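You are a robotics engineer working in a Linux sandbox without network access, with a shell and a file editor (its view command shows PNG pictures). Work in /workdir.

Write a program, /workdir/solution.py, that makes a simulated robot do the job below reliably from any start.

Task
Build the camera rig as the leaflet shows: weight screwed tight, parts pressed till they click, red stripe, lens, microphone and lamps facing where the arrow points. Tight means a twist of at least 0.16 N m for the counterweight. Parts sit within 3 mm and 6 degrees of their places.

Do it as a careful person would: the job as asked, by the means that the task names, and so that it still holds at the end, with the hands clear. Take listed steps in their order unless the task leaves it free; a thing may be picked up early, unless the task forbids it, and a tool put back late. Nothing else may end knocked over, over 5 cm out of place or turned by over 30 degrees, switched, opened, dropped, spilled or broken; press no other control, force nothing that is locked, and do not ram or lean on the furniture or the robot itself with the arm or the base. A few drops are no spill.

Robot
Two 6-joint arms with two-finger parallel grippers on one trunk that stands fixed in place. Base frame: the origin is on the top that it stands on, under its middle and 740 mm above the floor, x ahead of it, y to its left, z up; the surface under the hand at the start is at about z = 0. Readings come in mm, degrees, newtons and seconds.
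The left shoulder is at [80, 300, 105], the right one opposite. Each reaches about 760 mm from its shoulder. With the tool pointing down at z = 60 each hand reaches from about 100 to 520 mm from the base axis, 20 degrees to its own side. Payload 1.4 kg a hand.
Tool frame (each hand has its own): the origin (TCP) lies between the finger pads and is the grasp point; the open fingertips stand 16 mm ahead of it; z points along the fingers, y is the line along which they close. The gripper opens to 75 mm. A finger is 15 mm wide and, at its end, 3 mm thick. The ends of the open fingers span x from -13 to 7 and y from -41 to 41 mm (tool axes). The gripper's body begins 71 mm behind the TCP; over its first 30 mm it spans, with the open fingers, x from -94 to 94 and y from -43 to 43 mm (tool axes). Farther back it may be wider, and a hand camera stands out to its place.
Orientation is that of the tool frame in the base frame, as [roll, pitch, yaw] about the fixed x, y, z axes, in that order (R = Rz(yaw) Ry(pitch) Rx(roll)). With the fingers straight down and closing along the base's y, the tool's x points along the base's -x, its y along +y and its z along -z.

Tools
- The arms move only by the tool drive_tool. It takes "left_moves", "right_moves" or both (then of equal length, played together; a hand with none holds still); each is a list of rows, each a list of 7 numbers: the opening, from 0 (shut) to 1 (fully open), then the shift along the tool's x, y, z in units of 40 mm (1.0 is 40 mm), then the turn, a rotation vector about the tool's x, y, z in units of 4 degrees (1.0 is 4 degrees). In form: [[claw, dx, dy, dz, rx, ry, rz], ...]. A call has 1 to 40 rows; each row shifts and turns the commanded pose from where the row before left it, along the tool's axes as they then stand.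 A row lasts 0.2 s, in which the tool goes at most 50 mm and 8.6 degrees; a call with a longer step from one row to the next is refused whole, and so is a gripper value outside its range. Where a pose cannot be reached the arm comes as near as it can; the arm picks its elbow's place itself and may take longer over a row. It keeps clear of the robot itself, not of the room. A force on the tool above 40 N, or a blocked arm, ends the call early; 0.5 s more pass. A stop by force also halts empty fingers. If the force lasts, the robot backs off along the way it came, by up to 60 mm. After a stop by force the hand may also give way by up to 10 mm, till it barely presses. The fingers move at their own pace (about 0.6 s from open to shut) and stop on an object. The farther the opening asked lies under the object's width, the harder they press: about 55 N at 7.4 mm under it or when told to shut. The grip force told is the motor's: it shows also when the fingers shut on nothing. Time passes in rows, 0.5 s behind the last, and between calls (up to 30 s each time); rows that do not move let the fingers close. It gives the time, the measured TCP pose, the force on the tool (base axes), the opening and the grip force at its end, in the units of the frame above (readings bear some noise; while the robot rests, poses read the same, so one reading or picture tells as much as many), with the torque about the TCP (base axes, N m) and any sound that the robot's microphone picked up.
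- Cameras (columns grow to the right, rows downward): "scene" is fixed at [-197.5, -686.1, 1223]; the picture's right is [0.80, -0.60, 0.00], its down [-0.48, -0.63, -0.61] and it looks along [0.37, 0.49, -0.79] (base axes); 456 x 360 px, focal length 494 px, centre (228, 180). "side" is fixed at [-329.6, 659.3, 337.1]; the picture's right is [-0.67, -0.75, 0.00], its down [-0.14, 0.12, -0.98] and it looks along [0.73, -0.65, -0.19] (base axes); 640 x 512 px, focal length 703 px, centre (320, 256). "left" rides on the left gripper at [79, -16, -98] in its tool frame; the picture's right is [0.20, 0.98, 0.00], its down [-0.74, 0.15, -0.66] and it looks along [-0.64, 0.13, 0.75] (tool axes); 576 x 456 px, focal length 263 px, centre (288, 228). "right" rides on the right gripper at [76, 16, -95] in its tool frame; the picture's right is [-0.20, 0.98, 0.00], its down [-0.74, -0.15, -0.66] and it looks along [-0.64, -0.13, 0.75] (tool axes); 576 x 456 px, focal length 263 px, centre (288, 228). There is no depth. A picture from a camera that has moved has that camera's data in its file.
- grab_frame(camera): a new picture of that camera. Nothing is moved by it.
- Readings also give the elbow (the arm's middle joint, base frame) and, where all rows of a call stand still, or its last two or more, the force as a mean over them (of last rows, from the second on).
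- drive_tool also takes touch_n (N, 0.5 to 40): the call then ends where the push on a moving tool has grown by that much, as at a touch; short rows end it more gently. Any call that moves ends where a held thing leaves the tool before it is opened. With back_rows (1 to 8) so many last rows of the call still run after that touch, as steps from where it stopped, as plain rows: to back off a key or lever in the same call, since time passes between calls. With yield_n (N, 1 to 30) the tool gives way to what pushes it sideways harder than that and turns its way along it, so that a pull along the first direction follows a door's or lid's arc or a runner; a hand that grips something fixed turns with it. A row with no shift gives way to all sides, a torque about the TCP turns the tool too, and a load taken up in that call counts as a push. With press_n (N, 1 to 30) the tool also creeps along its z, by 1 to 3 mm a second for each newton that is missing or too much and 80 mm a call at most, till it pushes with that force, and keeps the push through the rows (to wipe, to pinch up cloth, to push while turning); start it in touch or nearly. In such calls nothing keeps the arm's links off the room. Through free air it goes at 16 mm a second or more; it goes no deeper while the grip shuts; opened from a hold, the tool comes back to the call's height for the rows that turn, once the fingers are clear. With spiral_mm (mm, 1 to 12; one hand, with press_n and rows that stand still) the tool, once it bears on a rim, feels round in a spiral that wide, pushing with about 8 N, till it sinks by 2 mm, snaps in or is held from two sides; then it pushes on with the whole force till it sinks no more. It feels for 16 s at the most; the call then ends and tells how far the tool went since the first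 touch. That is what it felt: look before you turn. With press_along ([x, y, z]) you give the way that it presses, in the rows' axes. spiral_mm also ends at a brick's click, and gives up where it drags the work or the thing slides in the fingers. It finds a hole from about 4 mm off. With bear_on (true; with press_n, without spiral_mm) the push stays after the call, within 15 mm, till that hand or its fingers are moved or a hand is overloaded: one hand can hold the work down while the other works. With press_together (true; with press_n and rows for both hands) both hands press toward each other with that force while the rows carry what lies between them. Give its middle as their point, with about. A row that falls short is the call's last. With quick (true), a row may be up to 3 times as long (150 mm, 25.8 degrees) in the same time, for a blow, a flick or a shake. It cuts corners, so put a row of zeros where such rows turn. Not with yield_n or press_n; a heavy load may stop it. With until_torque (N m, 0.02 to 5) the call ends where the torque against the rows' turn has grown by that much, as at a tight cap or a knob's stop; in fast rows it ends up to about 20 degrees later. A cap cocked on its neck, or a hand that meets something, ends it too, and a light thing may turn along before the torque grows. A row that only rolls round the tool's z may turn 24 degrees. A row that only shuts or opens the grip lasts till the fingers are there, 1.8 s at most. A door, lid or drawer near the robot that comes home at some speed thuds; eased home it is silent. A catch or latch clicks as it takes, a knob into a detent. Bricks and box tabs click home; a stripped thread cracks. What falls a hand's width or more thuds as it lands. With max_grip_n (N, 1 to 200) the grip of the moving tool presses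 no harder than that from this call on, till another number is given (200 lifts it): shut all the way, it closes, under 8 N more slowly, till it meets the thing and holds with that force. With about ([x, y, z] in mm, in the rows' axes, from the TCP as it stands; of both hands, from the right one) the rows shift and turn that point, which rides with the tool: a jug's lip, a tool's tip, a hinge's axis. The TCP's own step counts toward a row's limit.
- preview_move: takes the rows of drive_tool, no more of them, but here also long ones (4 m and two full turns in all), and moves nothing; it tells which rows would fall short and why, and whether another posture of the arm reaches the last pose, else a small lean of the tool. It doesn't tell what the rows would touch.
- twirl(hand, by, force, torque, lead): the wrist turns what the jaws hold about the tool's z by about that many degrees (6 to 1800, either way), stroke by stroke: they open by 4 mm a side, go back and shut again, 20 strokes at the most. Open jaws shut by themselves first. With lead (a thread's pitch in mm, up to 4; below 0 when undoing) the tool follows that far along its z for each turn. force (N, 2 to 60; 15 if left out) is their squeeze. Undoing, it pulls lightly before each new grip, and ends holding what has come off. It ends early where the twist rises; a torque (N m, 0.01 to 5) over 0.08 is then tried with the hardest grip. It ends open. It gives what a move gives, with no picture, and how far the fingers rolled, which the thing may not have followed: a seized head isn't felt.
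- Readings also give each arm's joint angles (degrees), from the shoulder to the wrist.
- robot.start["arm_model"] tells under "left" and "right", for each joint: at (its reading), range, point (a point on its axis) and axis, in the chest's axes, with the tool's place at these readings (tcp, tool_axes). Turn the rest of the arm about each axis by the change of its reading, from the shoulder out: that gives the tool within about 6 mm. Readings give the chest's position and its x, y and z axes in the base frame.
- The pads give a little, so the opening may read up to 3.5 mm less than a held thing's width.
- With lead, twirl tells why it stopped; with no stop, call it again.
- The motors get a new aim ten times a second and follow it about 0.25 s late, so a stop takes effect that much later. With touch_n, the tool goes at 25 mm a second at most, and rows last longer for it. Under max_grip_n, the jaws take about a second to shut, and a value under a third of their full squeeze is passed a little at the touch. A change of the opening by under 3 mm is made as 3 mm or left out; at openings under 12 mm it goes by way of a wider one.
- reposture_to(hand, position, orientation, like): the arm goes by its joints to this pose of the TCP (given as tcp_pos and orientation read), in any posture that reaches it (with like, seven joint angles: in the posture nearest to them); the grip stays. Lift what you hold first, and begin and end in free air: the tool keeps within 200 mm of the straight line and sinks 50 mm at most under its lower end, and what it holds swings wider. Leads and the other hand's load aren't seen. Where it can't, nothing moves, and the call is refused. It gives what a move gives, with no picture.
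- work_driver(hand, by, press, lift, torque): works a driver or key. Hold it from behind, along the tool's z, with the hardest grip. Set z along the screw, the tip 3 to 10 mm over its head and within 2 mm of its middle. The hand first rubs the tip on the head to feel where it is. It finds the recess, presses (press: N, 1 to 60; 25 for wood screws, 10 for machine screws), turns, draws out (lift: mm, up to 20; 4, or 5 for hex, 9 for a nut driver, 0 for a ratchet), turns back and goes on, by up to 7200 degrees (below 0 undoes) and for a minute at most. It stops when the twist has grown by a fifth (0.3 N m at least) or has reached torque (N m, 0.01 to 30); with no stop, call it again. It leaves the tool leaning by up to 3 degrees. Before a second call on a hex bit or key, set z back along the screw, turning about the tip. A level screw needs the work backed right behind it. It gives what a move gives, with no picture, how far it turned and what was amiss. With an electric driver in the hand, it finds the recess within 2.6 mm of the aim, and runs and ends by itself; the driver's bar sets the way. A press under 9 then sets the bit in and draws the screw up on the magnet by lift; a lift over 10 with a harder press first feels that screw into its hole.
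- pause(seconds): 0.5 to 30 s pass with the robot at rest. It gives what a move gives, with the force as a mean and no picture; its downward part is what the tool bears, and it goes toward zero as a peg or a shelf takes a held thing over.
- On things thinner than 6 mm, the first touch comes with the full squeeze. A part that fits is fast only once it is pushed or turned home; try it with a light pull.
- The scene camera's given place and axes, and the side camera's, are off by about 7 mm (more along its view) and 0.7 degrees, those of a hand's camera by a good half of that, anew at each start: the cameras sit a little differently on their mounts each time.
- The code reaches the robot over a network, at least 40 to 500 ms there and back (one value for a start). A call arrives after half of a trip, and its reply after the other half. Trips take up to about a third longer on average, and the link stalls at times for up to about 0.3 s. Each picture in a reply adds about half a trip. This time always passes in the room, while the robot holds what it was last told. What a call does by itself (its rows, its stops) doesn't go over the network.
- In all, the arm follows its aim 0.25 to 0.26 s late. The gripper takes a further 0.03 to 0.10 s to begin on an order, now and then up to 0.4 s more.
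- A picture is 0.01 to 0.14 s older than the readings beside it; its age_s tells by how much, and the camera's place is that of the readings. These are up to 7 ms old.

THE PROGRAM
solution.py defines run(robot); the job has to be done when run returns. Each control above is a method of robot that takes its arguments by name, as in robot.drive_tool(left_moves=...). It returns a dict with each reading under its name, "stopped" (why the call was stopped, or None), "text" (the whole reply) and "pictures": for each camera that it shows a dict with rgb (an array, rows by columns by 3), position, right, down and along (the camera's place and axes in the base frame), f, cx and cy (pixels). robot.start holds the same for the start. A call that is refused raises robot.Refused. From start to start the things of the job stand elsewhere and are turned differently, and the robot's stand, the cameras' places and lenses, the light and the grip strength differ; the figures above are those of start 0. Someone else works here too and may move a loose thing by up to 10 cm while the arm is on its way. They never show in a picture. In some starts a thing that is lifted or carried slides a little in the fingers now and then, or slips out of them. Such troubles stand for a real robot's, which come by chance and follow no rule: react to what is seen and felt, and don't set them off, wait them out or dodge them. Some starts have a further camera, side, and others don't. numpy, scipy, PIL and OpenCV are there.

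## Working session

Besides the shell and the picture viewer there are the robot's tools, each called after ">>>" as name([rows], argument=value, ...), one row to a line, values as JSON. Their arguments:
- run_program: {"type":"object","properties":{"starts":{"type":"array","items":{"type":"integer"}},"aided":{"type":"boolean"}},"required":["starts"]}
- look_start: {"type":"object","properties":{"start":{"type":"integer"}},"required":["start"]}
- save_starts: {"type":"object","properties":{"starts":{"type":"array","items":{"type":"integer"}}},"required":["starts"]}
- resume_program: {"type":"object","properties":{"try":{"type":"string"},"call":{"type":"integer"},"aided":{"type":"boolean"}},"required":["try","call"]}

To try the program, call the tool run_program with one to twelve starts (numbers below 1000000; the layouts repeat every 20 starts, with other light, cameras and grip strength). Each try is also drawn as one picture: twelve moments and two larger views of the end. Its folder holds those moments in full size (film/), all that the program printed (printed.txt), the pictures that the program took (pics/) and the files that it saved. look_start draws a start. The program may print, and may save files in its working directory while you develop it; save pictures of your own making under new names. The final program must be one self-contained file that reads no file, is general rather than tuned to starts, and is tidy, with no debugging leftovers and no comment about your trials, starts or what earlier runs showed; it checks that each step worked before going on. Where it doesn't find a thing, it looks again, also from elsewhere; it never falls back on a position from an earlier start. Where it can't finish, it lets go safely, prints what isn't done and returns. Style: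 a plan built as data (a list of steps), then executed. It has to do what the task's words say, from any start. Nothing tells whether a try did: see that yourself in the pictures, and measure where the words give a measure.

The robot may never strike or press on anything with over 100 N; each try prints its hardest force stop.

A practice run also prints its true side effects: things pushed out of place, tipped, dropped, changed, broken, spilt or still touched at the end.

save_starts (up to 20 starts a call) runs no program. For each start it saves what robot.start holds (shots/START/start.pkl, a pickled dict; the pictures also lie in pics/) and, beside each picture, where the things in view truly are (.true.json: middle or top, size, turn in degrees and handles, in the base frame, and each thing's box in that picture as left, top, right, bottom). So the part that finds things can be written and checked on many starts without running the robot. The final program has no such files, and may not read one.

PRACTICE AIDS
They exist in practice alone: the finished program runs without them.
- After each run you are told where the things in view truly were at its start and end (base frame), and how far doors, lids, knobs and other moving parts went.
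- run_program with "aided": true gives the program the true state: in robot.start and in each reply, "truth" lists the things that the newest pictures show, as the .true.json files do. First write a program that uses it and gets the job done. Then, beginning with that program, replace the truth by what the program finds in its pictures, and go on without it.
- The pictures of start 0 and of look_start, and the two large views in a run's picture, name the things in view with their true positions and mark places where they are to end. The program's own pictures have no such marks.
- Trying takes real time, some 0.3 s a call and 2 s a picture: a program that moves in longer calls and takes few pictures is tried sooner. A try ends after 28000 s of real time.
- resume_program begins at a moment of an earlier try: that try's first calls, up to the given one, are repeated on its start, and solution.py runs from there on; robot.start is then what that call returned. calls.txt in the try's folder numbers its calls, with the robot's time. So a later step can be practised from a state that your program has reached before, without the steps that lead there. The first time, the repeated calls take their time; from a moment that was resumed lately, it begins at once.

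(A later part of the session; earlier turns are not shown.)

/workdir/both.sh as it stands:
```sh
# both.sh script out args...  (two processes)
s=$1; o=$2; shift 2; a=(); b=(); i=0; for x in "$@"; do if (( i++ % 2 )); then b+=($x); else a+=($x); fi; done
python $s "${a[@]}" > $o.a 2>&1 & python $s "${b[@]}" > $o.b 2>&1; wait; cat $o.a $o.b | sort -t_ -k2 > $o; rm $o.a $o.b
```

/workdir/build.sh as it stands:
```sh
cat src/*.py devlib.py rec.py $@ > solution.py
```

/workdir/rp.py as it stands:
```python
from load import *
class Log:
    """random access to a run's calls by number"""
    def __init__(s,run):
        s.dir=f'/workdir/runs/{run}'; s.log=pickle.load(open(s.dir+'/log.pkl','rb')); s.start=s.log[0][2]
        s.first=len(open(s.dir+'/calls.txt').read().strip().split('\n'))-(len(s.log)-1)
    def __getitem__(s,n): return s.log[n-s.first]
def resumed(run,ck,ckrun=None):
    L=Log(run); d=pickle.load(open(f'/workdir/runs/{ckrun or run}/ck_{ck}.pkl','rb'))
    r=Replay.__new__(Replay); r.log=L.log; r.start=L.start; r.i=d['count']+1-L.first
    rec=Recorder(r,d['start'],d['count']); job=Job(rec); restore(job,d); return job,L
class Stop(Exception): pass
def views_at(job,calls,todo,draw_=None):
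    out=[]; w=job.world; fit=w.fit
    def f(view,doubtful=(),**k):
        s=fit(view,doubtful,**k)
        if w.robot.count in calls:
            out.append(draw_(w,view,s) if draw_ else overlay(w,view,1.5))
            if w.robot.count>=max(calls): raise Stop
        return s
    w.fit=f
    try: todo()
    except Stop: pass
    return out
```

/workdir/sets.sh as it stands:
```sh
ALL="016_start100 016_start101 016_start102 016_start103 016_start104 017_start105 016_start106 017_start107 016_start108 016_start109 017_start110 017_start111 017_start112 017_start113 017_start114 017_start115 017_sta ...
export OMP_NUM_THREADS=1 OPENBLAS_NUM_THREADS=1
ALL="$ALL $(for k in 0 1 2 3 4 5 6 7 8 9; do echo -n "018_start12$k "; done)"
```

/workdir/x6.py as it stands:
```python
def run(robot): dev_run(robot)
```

```bash
cd /workdir; cut -c1-200 v/s_new.txt; echo; cut -c1-200 v/s_old.txt | head -12
```

```text
007_start0 41  | rail:788/0.74/0.48 weig:392/0.85/0.39
015_start1 28  | weig:318/0.94/0.40
008_start1 29  | weig:320/0.93/0.39
016_start100 34  | rail:805/0.80/0.54
016_start101 29 napk![5, -19, 1, 0, 0] | weig:325/0.94/0.38
016_start102 27  | 
016_start103 28  | 
016_start104 27  | weig:321/0.96/0.31
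017_start105 27  | 
016_start106 31  | 
017_start107 27  | weig:339/0.96/0.39
016_start108 25  | weig:370/0.90/0.36
016_start109 26  | weig:342/0.93/0.36
017_start110 30  | 
017_start111 36 napk![3, -13, 1, -2, 0] | weig:319/0.68/0.48
017_start112 29  | weig:394/0.86/0.40
017_start113 24  | 
017_start114 24  | weig:326/0.95/0.39
017_start115 26  | weig:389/0.92/0.37
017_start116 28  | 
017_start117 30  | stan:684/0.78/0.60 colu:482/0.76/0.51
017_start118 27 lamp![1, -5, -2, 0, 0] | weig:370/0.96/0.36
017_start119 28  | 
018_start120 45  | rail:805/0.74/0.46
018_start121 28  | weig:327/0.95/0.38
018_start122 34 napk![8, -17, 0, 1, 0] | weig:409/0.83/0.39
018_start123 58  | lamp:244/0.79/0.61
018_start124 31  | stan:696/0.76/0.57 weig:323/0.87/0.34
018_start125 40  | weig:365/0.79/0.60
018_start126 39  | stan:701/0.80/0.57 weig:340/0.74/0.56
018_start127 26  | 
018_start128 26  | weig:372/0.92/0.40
018_start129 23  | weig:346/0.90/0.35
015_start2 28  | weig:403/0.95/0.40
007_start3 28 napk![6, -16, 0, 0, 0] | weig:446/0.96/0.38

007_start0 41  | rail:788/0.74/0.48
008_start1 27  | 
015_start1 27  | 
016_start100 28  | rail:805/0.80/0.54
016_start101 24 napk![5, -19, 1, 0, 0] | 
016_start102 23  | 
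016_start103 24  | 
016_start104 24  | weig:287/0.94/0.33
017_start105 29  | weig:344/0.75/0.63
016_start106 34  | weig:319/0.78/0.58
017_start107 24  | 
016_start108 23  | weig:333/0.91/0.38
```

```bash
cd /workdir; cat src/g_search.py
```

```text
# ---------------------------------------------------------------- finding things


class Silhouettes:
    """Scores poses of a part by how well the colours in some views agree with it."""

    def __init__(self, views, cameras, known):
        """cameras are the views' poses. known lists (part, pose) of things that hide or explain pixels."""
        self.views, self.cameras, self.depths, self.unexplained = views, cameras, [], []
        for view, camera in zip(views, cameras):
            h, w = view.blind.shape
            scene = [(part.shape, inv(camera) @ T) for part, T in known]
            depth, stuff = cast(view.rays(np.mgrid[2.5:w:6, 2.5:h:6].T.reshape(-1, 2)), scene)
            depth += np.where(stuff == STUFF['print'], -15, 8)
            depth = cv2.resize(np.float32(depth).reshape(-(-h // 6), -1), (w, h), interpolation=cv2.INTER_NEAREST)
            depth[view.blind] = depth[[0, -1]] = depth[:, [0, -1]] = -np.inf
            masks = np.zeros((FAMILY.max() + 1, h, w), np.uint8)
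            for shape, T in (entry for entry, (part, _) in zip(scene, known) if part.exact):
                points = apply(T, shape.rims)
                ahead = points[:, 2] > 15
                pixels = np.clip(view.project(points), -4000, 4000).round().astype(np.int32)
                for k in np.unique(shape.owner[ahead]):
                    cv2.fillConvexPoly(masks[FAMILY[shape.stuff[k]]], cv2.convexHull(pixels[ahead & (shape.owner == k)]), 1)
            self.depths.append(depth)
            self.unexplained.append(np.array([cv2.dilate(mask, np.ones((3, 3), np.uint8)) == 0 for mask in masks]))

    def lookup(self, k, points, stuff, perfect=False):
        """The likeness of points, given in the frame of view k's camera, to their stuff."""
        view = self.views[k]
        h, w = view.blind.shape
        scale = np.float32(view.f) / np.maximum(points[..., 2], np.float32(0.01))
        x = np.clip(points[..., 0] * scale + np.float32(view.centre[0] + 0.5), 0, w - 1).astype(np.int32)
        y = np.clip(points[..., 1] * scale + np.float32(view.centre[1] + 0.5), 0, h - 1).astype(np.int32)
        pixel = y * w + x
        value = np.int8(25) if perfect else view.likeness.take(stuff * h * w + pixel)
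        telling = (value < 0) | self.unexplained[k].take(FAMILY[stuff] * h * w + pixel)
        return value * (telling & (points[..., 2] < self.depths[k].take(pixel)))

    def score(self, part, poses, halo=True, perfect=False):
        """The area that agrees, less what disagrees or spills into the halo; if perfect, all the area in view."""
        skin, total = part.skin, np.zeros(len(poses))
        for k, camera in enumerate(self.cameras):
            T = (inv(camera) @ poses).astype(np.float32)
            middle = T[:, :3, :3] @ part.shape.middle + T[:, :3, 3]
            radius, view = part.shape.radius, self.views[k]
            near = np.flatnonzero((np.abs(middle[:, :2]) - radius < (middle[:, 2:] + radius) * view.centre / view.f).all(1))
            T, middle = T[near], middle[near]
            facing = (-(middle[:, None] @ T[:, :3, :3])[:, 0] @ DIRECTIONS.T).argmax(1)
            turn, shift = T[:, :3, :3].transpose(0, 2, 1), T[:, None, :3, 3]
            areas = skin.areas[facing]
            gain = (self.lookup(k, skin.points.astype(np.float32) @ turn + shift, skin.stuff, perfect) * areas).sum(1)
            if halo and not perfect:
                gain -= areas.sum(1) * np.maximum(self.lookup(k, skin.halos[facing] @ turn + shift, skin.main), 0).mean(1)
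            closeness = (400 / np.maximum(np.linalg.norm(middle, axis=1), 80)) ** 1.5
            total[near] += closeness * gain / 25
        return total

    def around(self, part, T, cov):
        """The best pose near T, drawn with the covariance of a step from it."""
        chance = np.random.default_rng(0)
        values, vectors = np.linalg.eigh(cov)
        root = vectors * np.sqrt(np.maximum(values, 0))
        mean, width = np.zeros(6), 1.5 * np.eye(6)
        for _ in range(9):
            draws = mean + chance.normal(size=(400, 6)) @ width
            steps = draws @ root.T
            scores = self.score(part, T @ stepped(steps))
            scores -= 0.004 * np.abs(scores).max() * (draws ** 2).sum(1)
            best = draws[np.argsort(-scores)[:40]]
            mean, width = best.mean(0), np.linalg.cholesky(1.3 * np.cov(best.T) + 1e-4 * np.eye(6)).T
        return nudged(T, root @ mean)

    def spots(self, stuff, heights, size, unlikely):
        """Places above the table at which the views agree with a stuff, the best first."""
        grid = np.mgrid[110:690:6, -720:720:6].astype(np.float32).transpose(1, 2, 0)
        votes = np.full(grid.shape[:2], -np.inf)
        for height in heights:
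            points = np.concatenate([grid, np.full_like(grid[..., :1], height)], -1)
            layer = sum(np.maximum(self.lookup(k, apply(inv(camera), points), stuff), -9.0)
                        for k, camera in enumerate(self.cameras))
            votes = np.maximum(votes, layer)
        far = np.hypot(grid[..., 0] - 60, 1.3 * np.maximum(np.abs(grid[..., 1]) - 300, 0)) > 640
        votes[far | unlikely(points)] = -10
        votes = ndimage.gaussian_filter(np.maximum(votes, -10), 1.3)
        while votes.max() > 3:
            spot = grid[np.unravel_index(votes.argmax(), votes.shape)]
            votes[np.linalg.norm(grid - spot, axis=2) < size] = 0
            yield spot


def stepped(steps):
    """The poses that these steps lead to."""
    T = np.tile(np.eye(4), (len(steps), 1, 1))
    T[:, :3, :3], T[:, :3, 3] = Rotation.from_rotvec(steps[:, 3:]).as_matrix(), steps[:, :3]
    return T


SIDES_DOWN = [np.eye(3), rot(EX, 90), rot(EX, -90), rot(EY, 90), rot(EY, -90), rot(EX, 180)]
UPRIGHT = np.diag(spread((8, 8, 0.01), (0.01, 0.01, 5)) ** 2)


class Finder:
    """Looks for one body in views whose cameras are placed, given the other bodies."""

    def __init__(self, world, views, body):
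        self.views, self.body, self.part = views, body, body.part
        self.loose, self.chance, self.perch = len(self.part.grasps) > 0, world.chance(), 0
        self.others = [other for other in world.known() if other is not body]
        self.floors = [other for other in self.others if other.name in ('board', 'foot') and self.part.exact]
        self.floors *= body.name not in ('board', 'foot')
        known = [(b.part, b.place()) for b in self.others if b.name != 'board' or not self.part.exact]
        self.silhouettes = Silhouettes(views, [view.T for view in views], known)

    def rested(self, poses, perch=0.0):
        """The poses, raised or lowered until the part lies on the table, the board or the foot, or at most this far above."""
        points = carried(poses, self.part.balls)[..., :3]
        floor = np.full(points.shape[:2], BOARD_TOP if self.body.name == 'foot' else 0.0)
        for other in self.floors:
            _, _, high, rounding = other.part.boxes[0]
            over = (np.abs(apply(inv(other.place()), points)[..., :2]) < high[:2]).all(2)
            floor[over] = np.maximum(floor[over], other.place()[2, 3] + high[2] + rounding)
        poses, height = poses.copy(), (points[..., 2] - floor).min(1)
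        poses[:, 2, 3] += np.clip(height, 0, perch) - height
        return poses

    def seeds(self, place, sides, copies, lean=0):
        """Poses of the part on these of its sides and at many headings, with its middle about a place."""
        sides = np.repeat(sides, 18 * copies, 0)
        steps = self.chance.normal(size=(len(sides), 6)) * spread(2 + 0.1 * self.part.shape.radius, 0)
        steps[:, :2] += place[:2]
        steps[:, 5] = np.arange(len(sides)) * np.radians(20 / copies)
        poses = stepped(steps)
        leans = stepped(self.chance.normal(size=steps.shape) * spread(0, (lean, lean, 0)))
        poses[:, :3, :3] = leans[:, :3, :3] @ poses[:, :3, :3] @ sides
        return self.rested(poses @ pose(-self.part.shape.middle))

    def evolve(self, poses, scales, parents, brood, tilting):
        """Betters the poses by random steps of these scales, from ever fewer parents. Returns them with their scores."""
        shape, chance, scores = self.part.shape, self.chance, self.rate(poses)
        for scale, keep in zip(scales, np.geomspace(*parents, len(scales)).round()):
            chosen = self.distinct(poses, scores, keep)
            poses, scores = poses[chosen], scores[chosen]
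            children = np.repeat(poses, brood // keep, 0)
            steps = scale * chance.normal(size=(len(children), 6)) * chance.uniform(0.3, 1.2, (len(children), 1))
            steps *= spread(5 + 0.12 * (shape.high - shape.low), (18, 18, min(18, 1000 / shape.radius)))
            steps[:, 3:5] *= chance.random((len(children), 1)) < 0.4 * tilting
            steps[:, 3:] *= chance.random((len(children), 1)) < 0.7
            children = children @ pose(shape.middle)
            children[:, :3, 3] += (children[:, :3, :3] @ steps[:, :3, None])[:, :, 0]
            children[:, :3, :3] = stepped(steps)[:, :3, :3] @ children[:, :3, :3]
            children = self.rested(children @ pose(-shape.middle), self.perch)
            poses, scores = np.r_[poses, children], np.r_[scores, self.rate(children)]
        return poses, scores

    def sites(self):
        """Places at which the colours speak for the part, the best first, each with its rough score."""
        shape, found, sides = self.part.shape, [], SIDES_DOWN[:6 if self.loose else 1]
        size = np.clip(0.5 * shape.radius, 22, 60)
        heights = np.linspace(6, BOARD_TOP + 0.8 * shape.high[2], 4)
        for spot in itertools.islice(self.silhouettes.spots(self.part.skin.main, heights, size, self.unlikely), 32):
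            poses, scores = self.evolve(self.seeds(spot, sides, 1), (1, 0.8, 0.6, 0.4), (5, 2), 40, self.loose)
            found.append((scores.max(), poses[scores.argmax()]))
        places = []
        for score, T in sorted(found, key=lambda site: -site[0]):
            middle = apply(T, shape.middle)
            if score > 0 and all(norm((middle - place)[:2]) > size for place in places):
                places.append(middle)
                yield score, T

    def upright(self, T, count):
        """The distinct upright poses about the place of T that explain the colours best."""
        seeds = self.seeds(apply(T, self.part.shape.middle), SIDES_DOWN[:1], 20)
        poses, scores = self.evolve(seeds, np.geomspace(1, 0.12, 9), (12, 2 * count), 120, False)
        return poses[self.distinct(poses, scores, count, 2)]

    def toppled(self, T, count):
        """The same for poses in which the part may lie or lean."""
        place = apply(T, self.part.shape.middle)
        seeds = np.r_[[T], self.seeds(place, SIDES_DOWN[1:], 5), self.seeds(place, SIDES_DOWN, 7, 22)]
        poses, scores = self.evolve(seeds, np.geomspace(1, 0.12, 12), (30, 2 * count), 300, True)
        return poses[self.distinct(poses, scores, count, 2)]

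    def rate(self, poses):
        """The colour score: a little less for poses that lean or lie, much less inside a tub or the leaflet."""
        scores = self.silhouettes.score(self.part, poses)
        lean = np.arccos(np.minimum(np.abs(poses[:, 2, :3]).max(1), 1))
        doubt = 0.12 * np.minimum(lean, 0.3) + 0.02 * (poses[:, 2, 2] < 0.7) + 0.15 * (poses[:, 2, 2] < -0.5)
        return scores - np.abs(scores) * (doubt + 0.8 * self.unlikely(poses[:, :3] @ np.r_[self.part.shape.middle, 1]))

    def unlikely(self, points):
        """Whether points lie in a tub, the leaflet or the robot's shoulders."""
        inside = np.hypot(points[..., 0] - 80, np.abs(points[..., 1]) - 300) < 95
        margin = 0.3 * min(self.part.shape.high - self.part.shape.low) * self.loose
        for other in (other for other in self.others if not other.part.exact):
            xy = apply(inv(other.place()), points)[..., :2]
            inside |= ((xy > other.shape.low[:2] - margin) & (xy < other.shape.high[:2] + margin)).all(-1)
        return inside

    def distinct(self, poses, scores, count, apartness=1):
        """Indices of the best poses, leaving out those close to a better one."""
        shape, chosen, free = self.part.shape, [], scores.copy()
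        probes = np.c_[shape.middle + 0.5 * shape.radius * np.r_[np.eye(3), -np.eye(3)], np.ones(6)].T
        marks = (poses @ probes)[:, :3]
        while len(chosen) < count and np.isfinite(free.max()):
            chosen.append(free.argmax())
            near = np.flatnonzero(np.linalg.norm(marks.mean(2) - marks[chosen[-1]].mean(1), axis=1) < shape.radius)
            like = (poses[chosen[-1]] @ self.part.symmetries @ probes)[:, None, :3]
            apart = np.linalg.norm(marks[near] - like, axis=2).max(2).min(0)
            free[near[apart < apartness * min(0.25 * shape.radius, 20)]] = -np.inf
        return chosen

    def polish(self, T, cov):
        """Fits the pose to the edges in the views. Returns it with its outline's length and the share found."""
        shape, start = self.part.shape, T
        sizes = [view.sees(view.project(apply(inv(view.T) @ T, self.part.skin.points))).mean()
                 / norm(view.T[:3, 3] - apply(T, shape.middle)) for view in self.views]
        views = [self.views[k] for k in np.argsort(sizes)[::-1][:6] if sizes[k] > 0]
        scenes = [[(b.shape, inv(view.T) @ b.place()) for b in self.others] for view in views]
        prior, outlines = np.linalg.inv(cov), []
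        for blur in (3, 1.8, 1.1, 0.8):
            outlines = [(view, Outline(view, [(shape, inv(view.T) @ T), *scene], 0, most=200))
                        for view, scene in zip(views, scenes)]
            outlines = [(view, outline) for view, outline in outlines if outline.weight.sum() > 1]
            for view, outline in outlines:
                outline.match(view, int(1.5 + 2.6 * blur))
            for _ in range(4):
                terms = [outline.evidence(view, inv(view.T) @ T, blur, shape.radius) for view, outline in outlines]
                T = nudged(T, np.linalg.solve(prior + sum(H for H, _ in terms),
                                              prior @ difference(T, start) + sum(g for _, g in terms)))
        shown = np.array([outline.support(view, inv(view.T) @ T) for view, outline in outlines] + [(1e-3, 0)])
        return T, shown[:, 0].sum(), np.average(shown[:, 1], weights=shown[:, 0])

    def agreement(self, T):
        """From -1 to 1: how well the colours agree with a pose."""
        score, most = [self.silhouettes.score(self.part, T[None], True, perfect)[0] for perfect in (False, True)]
        return score / (most + max(-score, 0) + 0.1 * self.part.skin.areas.sum(1).mean())

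    def denies(self, T):
        """Whether the views would show the body at this pose, and do not."""
        score, most = [self.silhouettes.score(self.part, T[None], False, perfect)[0] for perfect in (False, True)]
        return most > 0.2 * self.part.skin.areas.sum(1).mean() and score < 0.1 * most

    def pinched(self, T):
        """Whether the held body would lie between the fingertips at this pose."""
        pads = np.concatenate([np.linspace((x0, 0, z), (x1, 0, z), 5) for z, x0, x1, _ in FINGER[:3]])
        return self.part.shape.clearance(apply(inv(T) @ self.body.parent.place(), pads)).min() < 3

    def near(self, T, cov):
        """The fit that suits the views best, of T and of the poses that it may have moved or, in a hand, slid down to.

        A move has to show in the edges."""
        def worth(found, length, share):
            stray, least = self.part.stray(T, found), np.clip(stay[2] + 0.25, 0.5, 0.7) if self.body.held else 0.7
            if (stray > 8 and (share < least or length < 15)) or (self.body.held and not self.pinched(found)):
                return -1
            return (length * share + 5) / (length + 15) + 0.15 * self.agreement(found) - 0.005 * min(stray, 30)

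        stay = self.polish(T, 0.005 * cov)
        if stay[1] > 25 and stay[2] > 0.9:
            return stay
        guesses = [T] + [self.silhouettes.around(self.part, T, scale ** 2 * cov) for scale in (0.4, 1)]
        if self.body.held:
            closing = self.body.parent.place()[:3, 1]
            guesses += [shifted(T, mm * (closing[2] * closing - EZ)) for mm in range(5, 30, 5)]
        moved = max((self.polish(guess, 0.1 * cov) for guess in guesses), key=lambda fit: worth(*fit))
        return moved if worth(*moved) > worth(*stay) + 0.05 else stay

    def fit_on_floor(self, T, cov):
        """Polishes a pose, but does not let it sink into what it lies on."""
        fit = self.polish(T, cov)
        if fit[2] > 0.45 and self.part.stray(T, fit[0]) > 6:
            fit = self.polish(fit[0], cov)
        T = self.rested(fit[0][None])[0]
        if T[2, 3] > fit[0][2, 3] + 2:
            return self.polish(T, freedom(T, pose(apply(T, self.part.shape.middle)), spread((4, 4, 0.01), (0.3, 0.3, 4))))
        return fit

    def merit(self, T, length, share):
        least_share, least_agreement = (0.5, 0.15) if self.part.exact else (0.2, 0.3)
        fitting = length > 12 and share > least_share and self.agreement(T) > least_agreement
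        return self.rate(T[None])[0] * share ** 2 if fitting else 0

    def best(self, candidates):
        """The merit and the fit of the best of the candidates, and of that one turned round or moved a little."""
        cov = np.diag(spread(8, 8) ** 2) if self.loose else UPRIGHT
        fits = [self.fit_on_floor(T, cov) for T in candidates]
        T = max(fits, key=lambda fit: self.merit(*fit) + fit[2])[0]
        if self.part.exact:
            axes = [EZ] * (len(self.part.symmetries) == 1) + [EX, EY] * int(T[2, 2] < 0.7)
            others = [turned(pose(), rot(axis, 180), self.part.shape.middle) for axis in axes]
        else:
            others = [pose(step * axis) for axis in (EX, EY) for step in (-16, 16)]
        fits += [self.fit_on_floor(T @ other, cov) for other in others]
        return max(((self.merit(*fit), fit) for fit in fits), key=lambda option: option[0])

    def comb(self, merit, fit):
        """The merit and the fit of the best pose at the sites, unless the given one is better."""
        sites = list(itertools.islice(self.sites(), 8))
        for rough, T in sites + sites[:3] * 2 * self.loose:
            if merit < 1.3 * rough and not (merit > 0 and not self.part.exact) and not (merit > 0.6 * rough and fit[2] > 0.88):
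                candidates = [*self.upright(T, 2), *(self.toppled(T, 4) if self.loose else ())]
                merit, fit = max((merit, fit), self.best(candidates), key=lambda option: option[0])
        return merit, fit

    def search(self, guesses):
        """The best pose of the guesses, on the table or on top of something, and whether it stands flat; or None."""
        merit, fit = self.comb(*(self.best(guesses) if len(guesses) else (0, None)))
        if self.loose and (merit <= 0 or fit[2] < 0.8):
            self.perch = 25
            merit, fit = self.comb(merit, fit)
        if merit <= 0:
            return None
        T = fit[0]
        if self.loose and angle_between(T[:3, 2], EZ) < 12:
            level = turned(T, turn_between(T[:3, 2], EZ), apply(T, self.part.shape.middle))
            flat = self.polish(self.rested(level[None])[0], UPRIGHT)
            if flat[2] > fit[2] - 0.1 and self.merit(*flat) > 0.6 * merit:
                return flat[0], True
        return T, not self.loose
```

```bash
cd /workdir; cat t79.py | head -40; cat t80.py | head -30; . ./sets.sh; time bash both.sh t79.py o1.txt $(ls runs | grep '^021'); cut -c1-200 o1.txt | head -30
```

```text
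# replay the checks of non-held bodies: where does follow() / sits() say gone?
import cal
from t24 import *
from t60 import truth_of
cv2.setNumThreads(1)
for run in sys.argv[1:]:
    L=Log(run); C=pickle.load(open(L.dir+'/checks.pkl','rb')); out=[]; low=[]
    for d,arms,bodies in C:
        if d['count']>600: break
        r=Replay.__new__(Replay); r.log=L.log; r.start=L.start; r.i=d['count']+1
        if all(d['bodies'][b][3] in(0,1) for b in bodies): continue
        job=Job(Recorder(r,L.start,d['count'])); restore(job,d); w=job.world; B=[w.bodies[b] for b in bodies]
        last=list(job.fitted.values())[-1]
        try:
            V=job.eyes.check([w.arms[a] for a in arms],B)
            for b in [last] if len(B)==1 and B[0].name=='foot' and not last.held else []:
                if not job.eyes.sits(b,V): out.append('#%d %s not sitting'%(d['count'],b.name))
                if b.name in('weight','filter'):
                    F=Finder(w,V,b); s,m=[F.silhouettes.score(b.part,b.place()[None],False,p)[0] for p in(False,True)]; low.append('%s%.2f'%(b.name[0],s/(m+1)))
        except Setback as e: out.append('#%d %s'%(d['count'],e))
    print(run,out,' '.join(low),flush=True)
# share of the outline of an absent weight at its seat, in the survey views
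import cal
from rp import *
for run in sys.argv[1:]:
    job,V,r=cal.calibrated(run); w=job.world
    b=job.new_body('weight')
    for z in (17,23):
        w.put(b,pose((0,62,z)),SEATED,job.foot); T=b.place(); F=Finder(w,V,b); f=F.near(T,freedom(T,pose(b.middle()),spread(4,3)))
        print(run,z,np.round(f[1:],2),'denies',F.denies(T),flush=True)
021_start152 [] w0.65 w-31.56 f0.81 f0.75
021_start158 [] w0.33 w-0.18 f0.77 f0.65
021_start162 [] w0.61 w-23.56 f0.72 f0.77
021_start163 [] w0.63 w-0.87 f0.78
021_start165 ['#232 the camera is not where it was'] w0.61 w0.34 f0.77 f0.92
021_start166 [] w0.52 w0.53 f0.80
021_start168 [] w0.51 w0.52 f0.76 f0.76
021_start169 [] w0.58 w0.52 f0.77 f0.80
021_start171 [] w0.21 w-5.56 f0.74 f0.77
real	2m13.323s
user	4m0.578s
sys	0m9.290s
```

```bash
cd /workdir; bash build.sh x6.py; rm -rf src_v8; cp -r src src_v8; df -h /workdir | tail -1
```

```text
/dev/vda        252G   12G   70G  15% /
```

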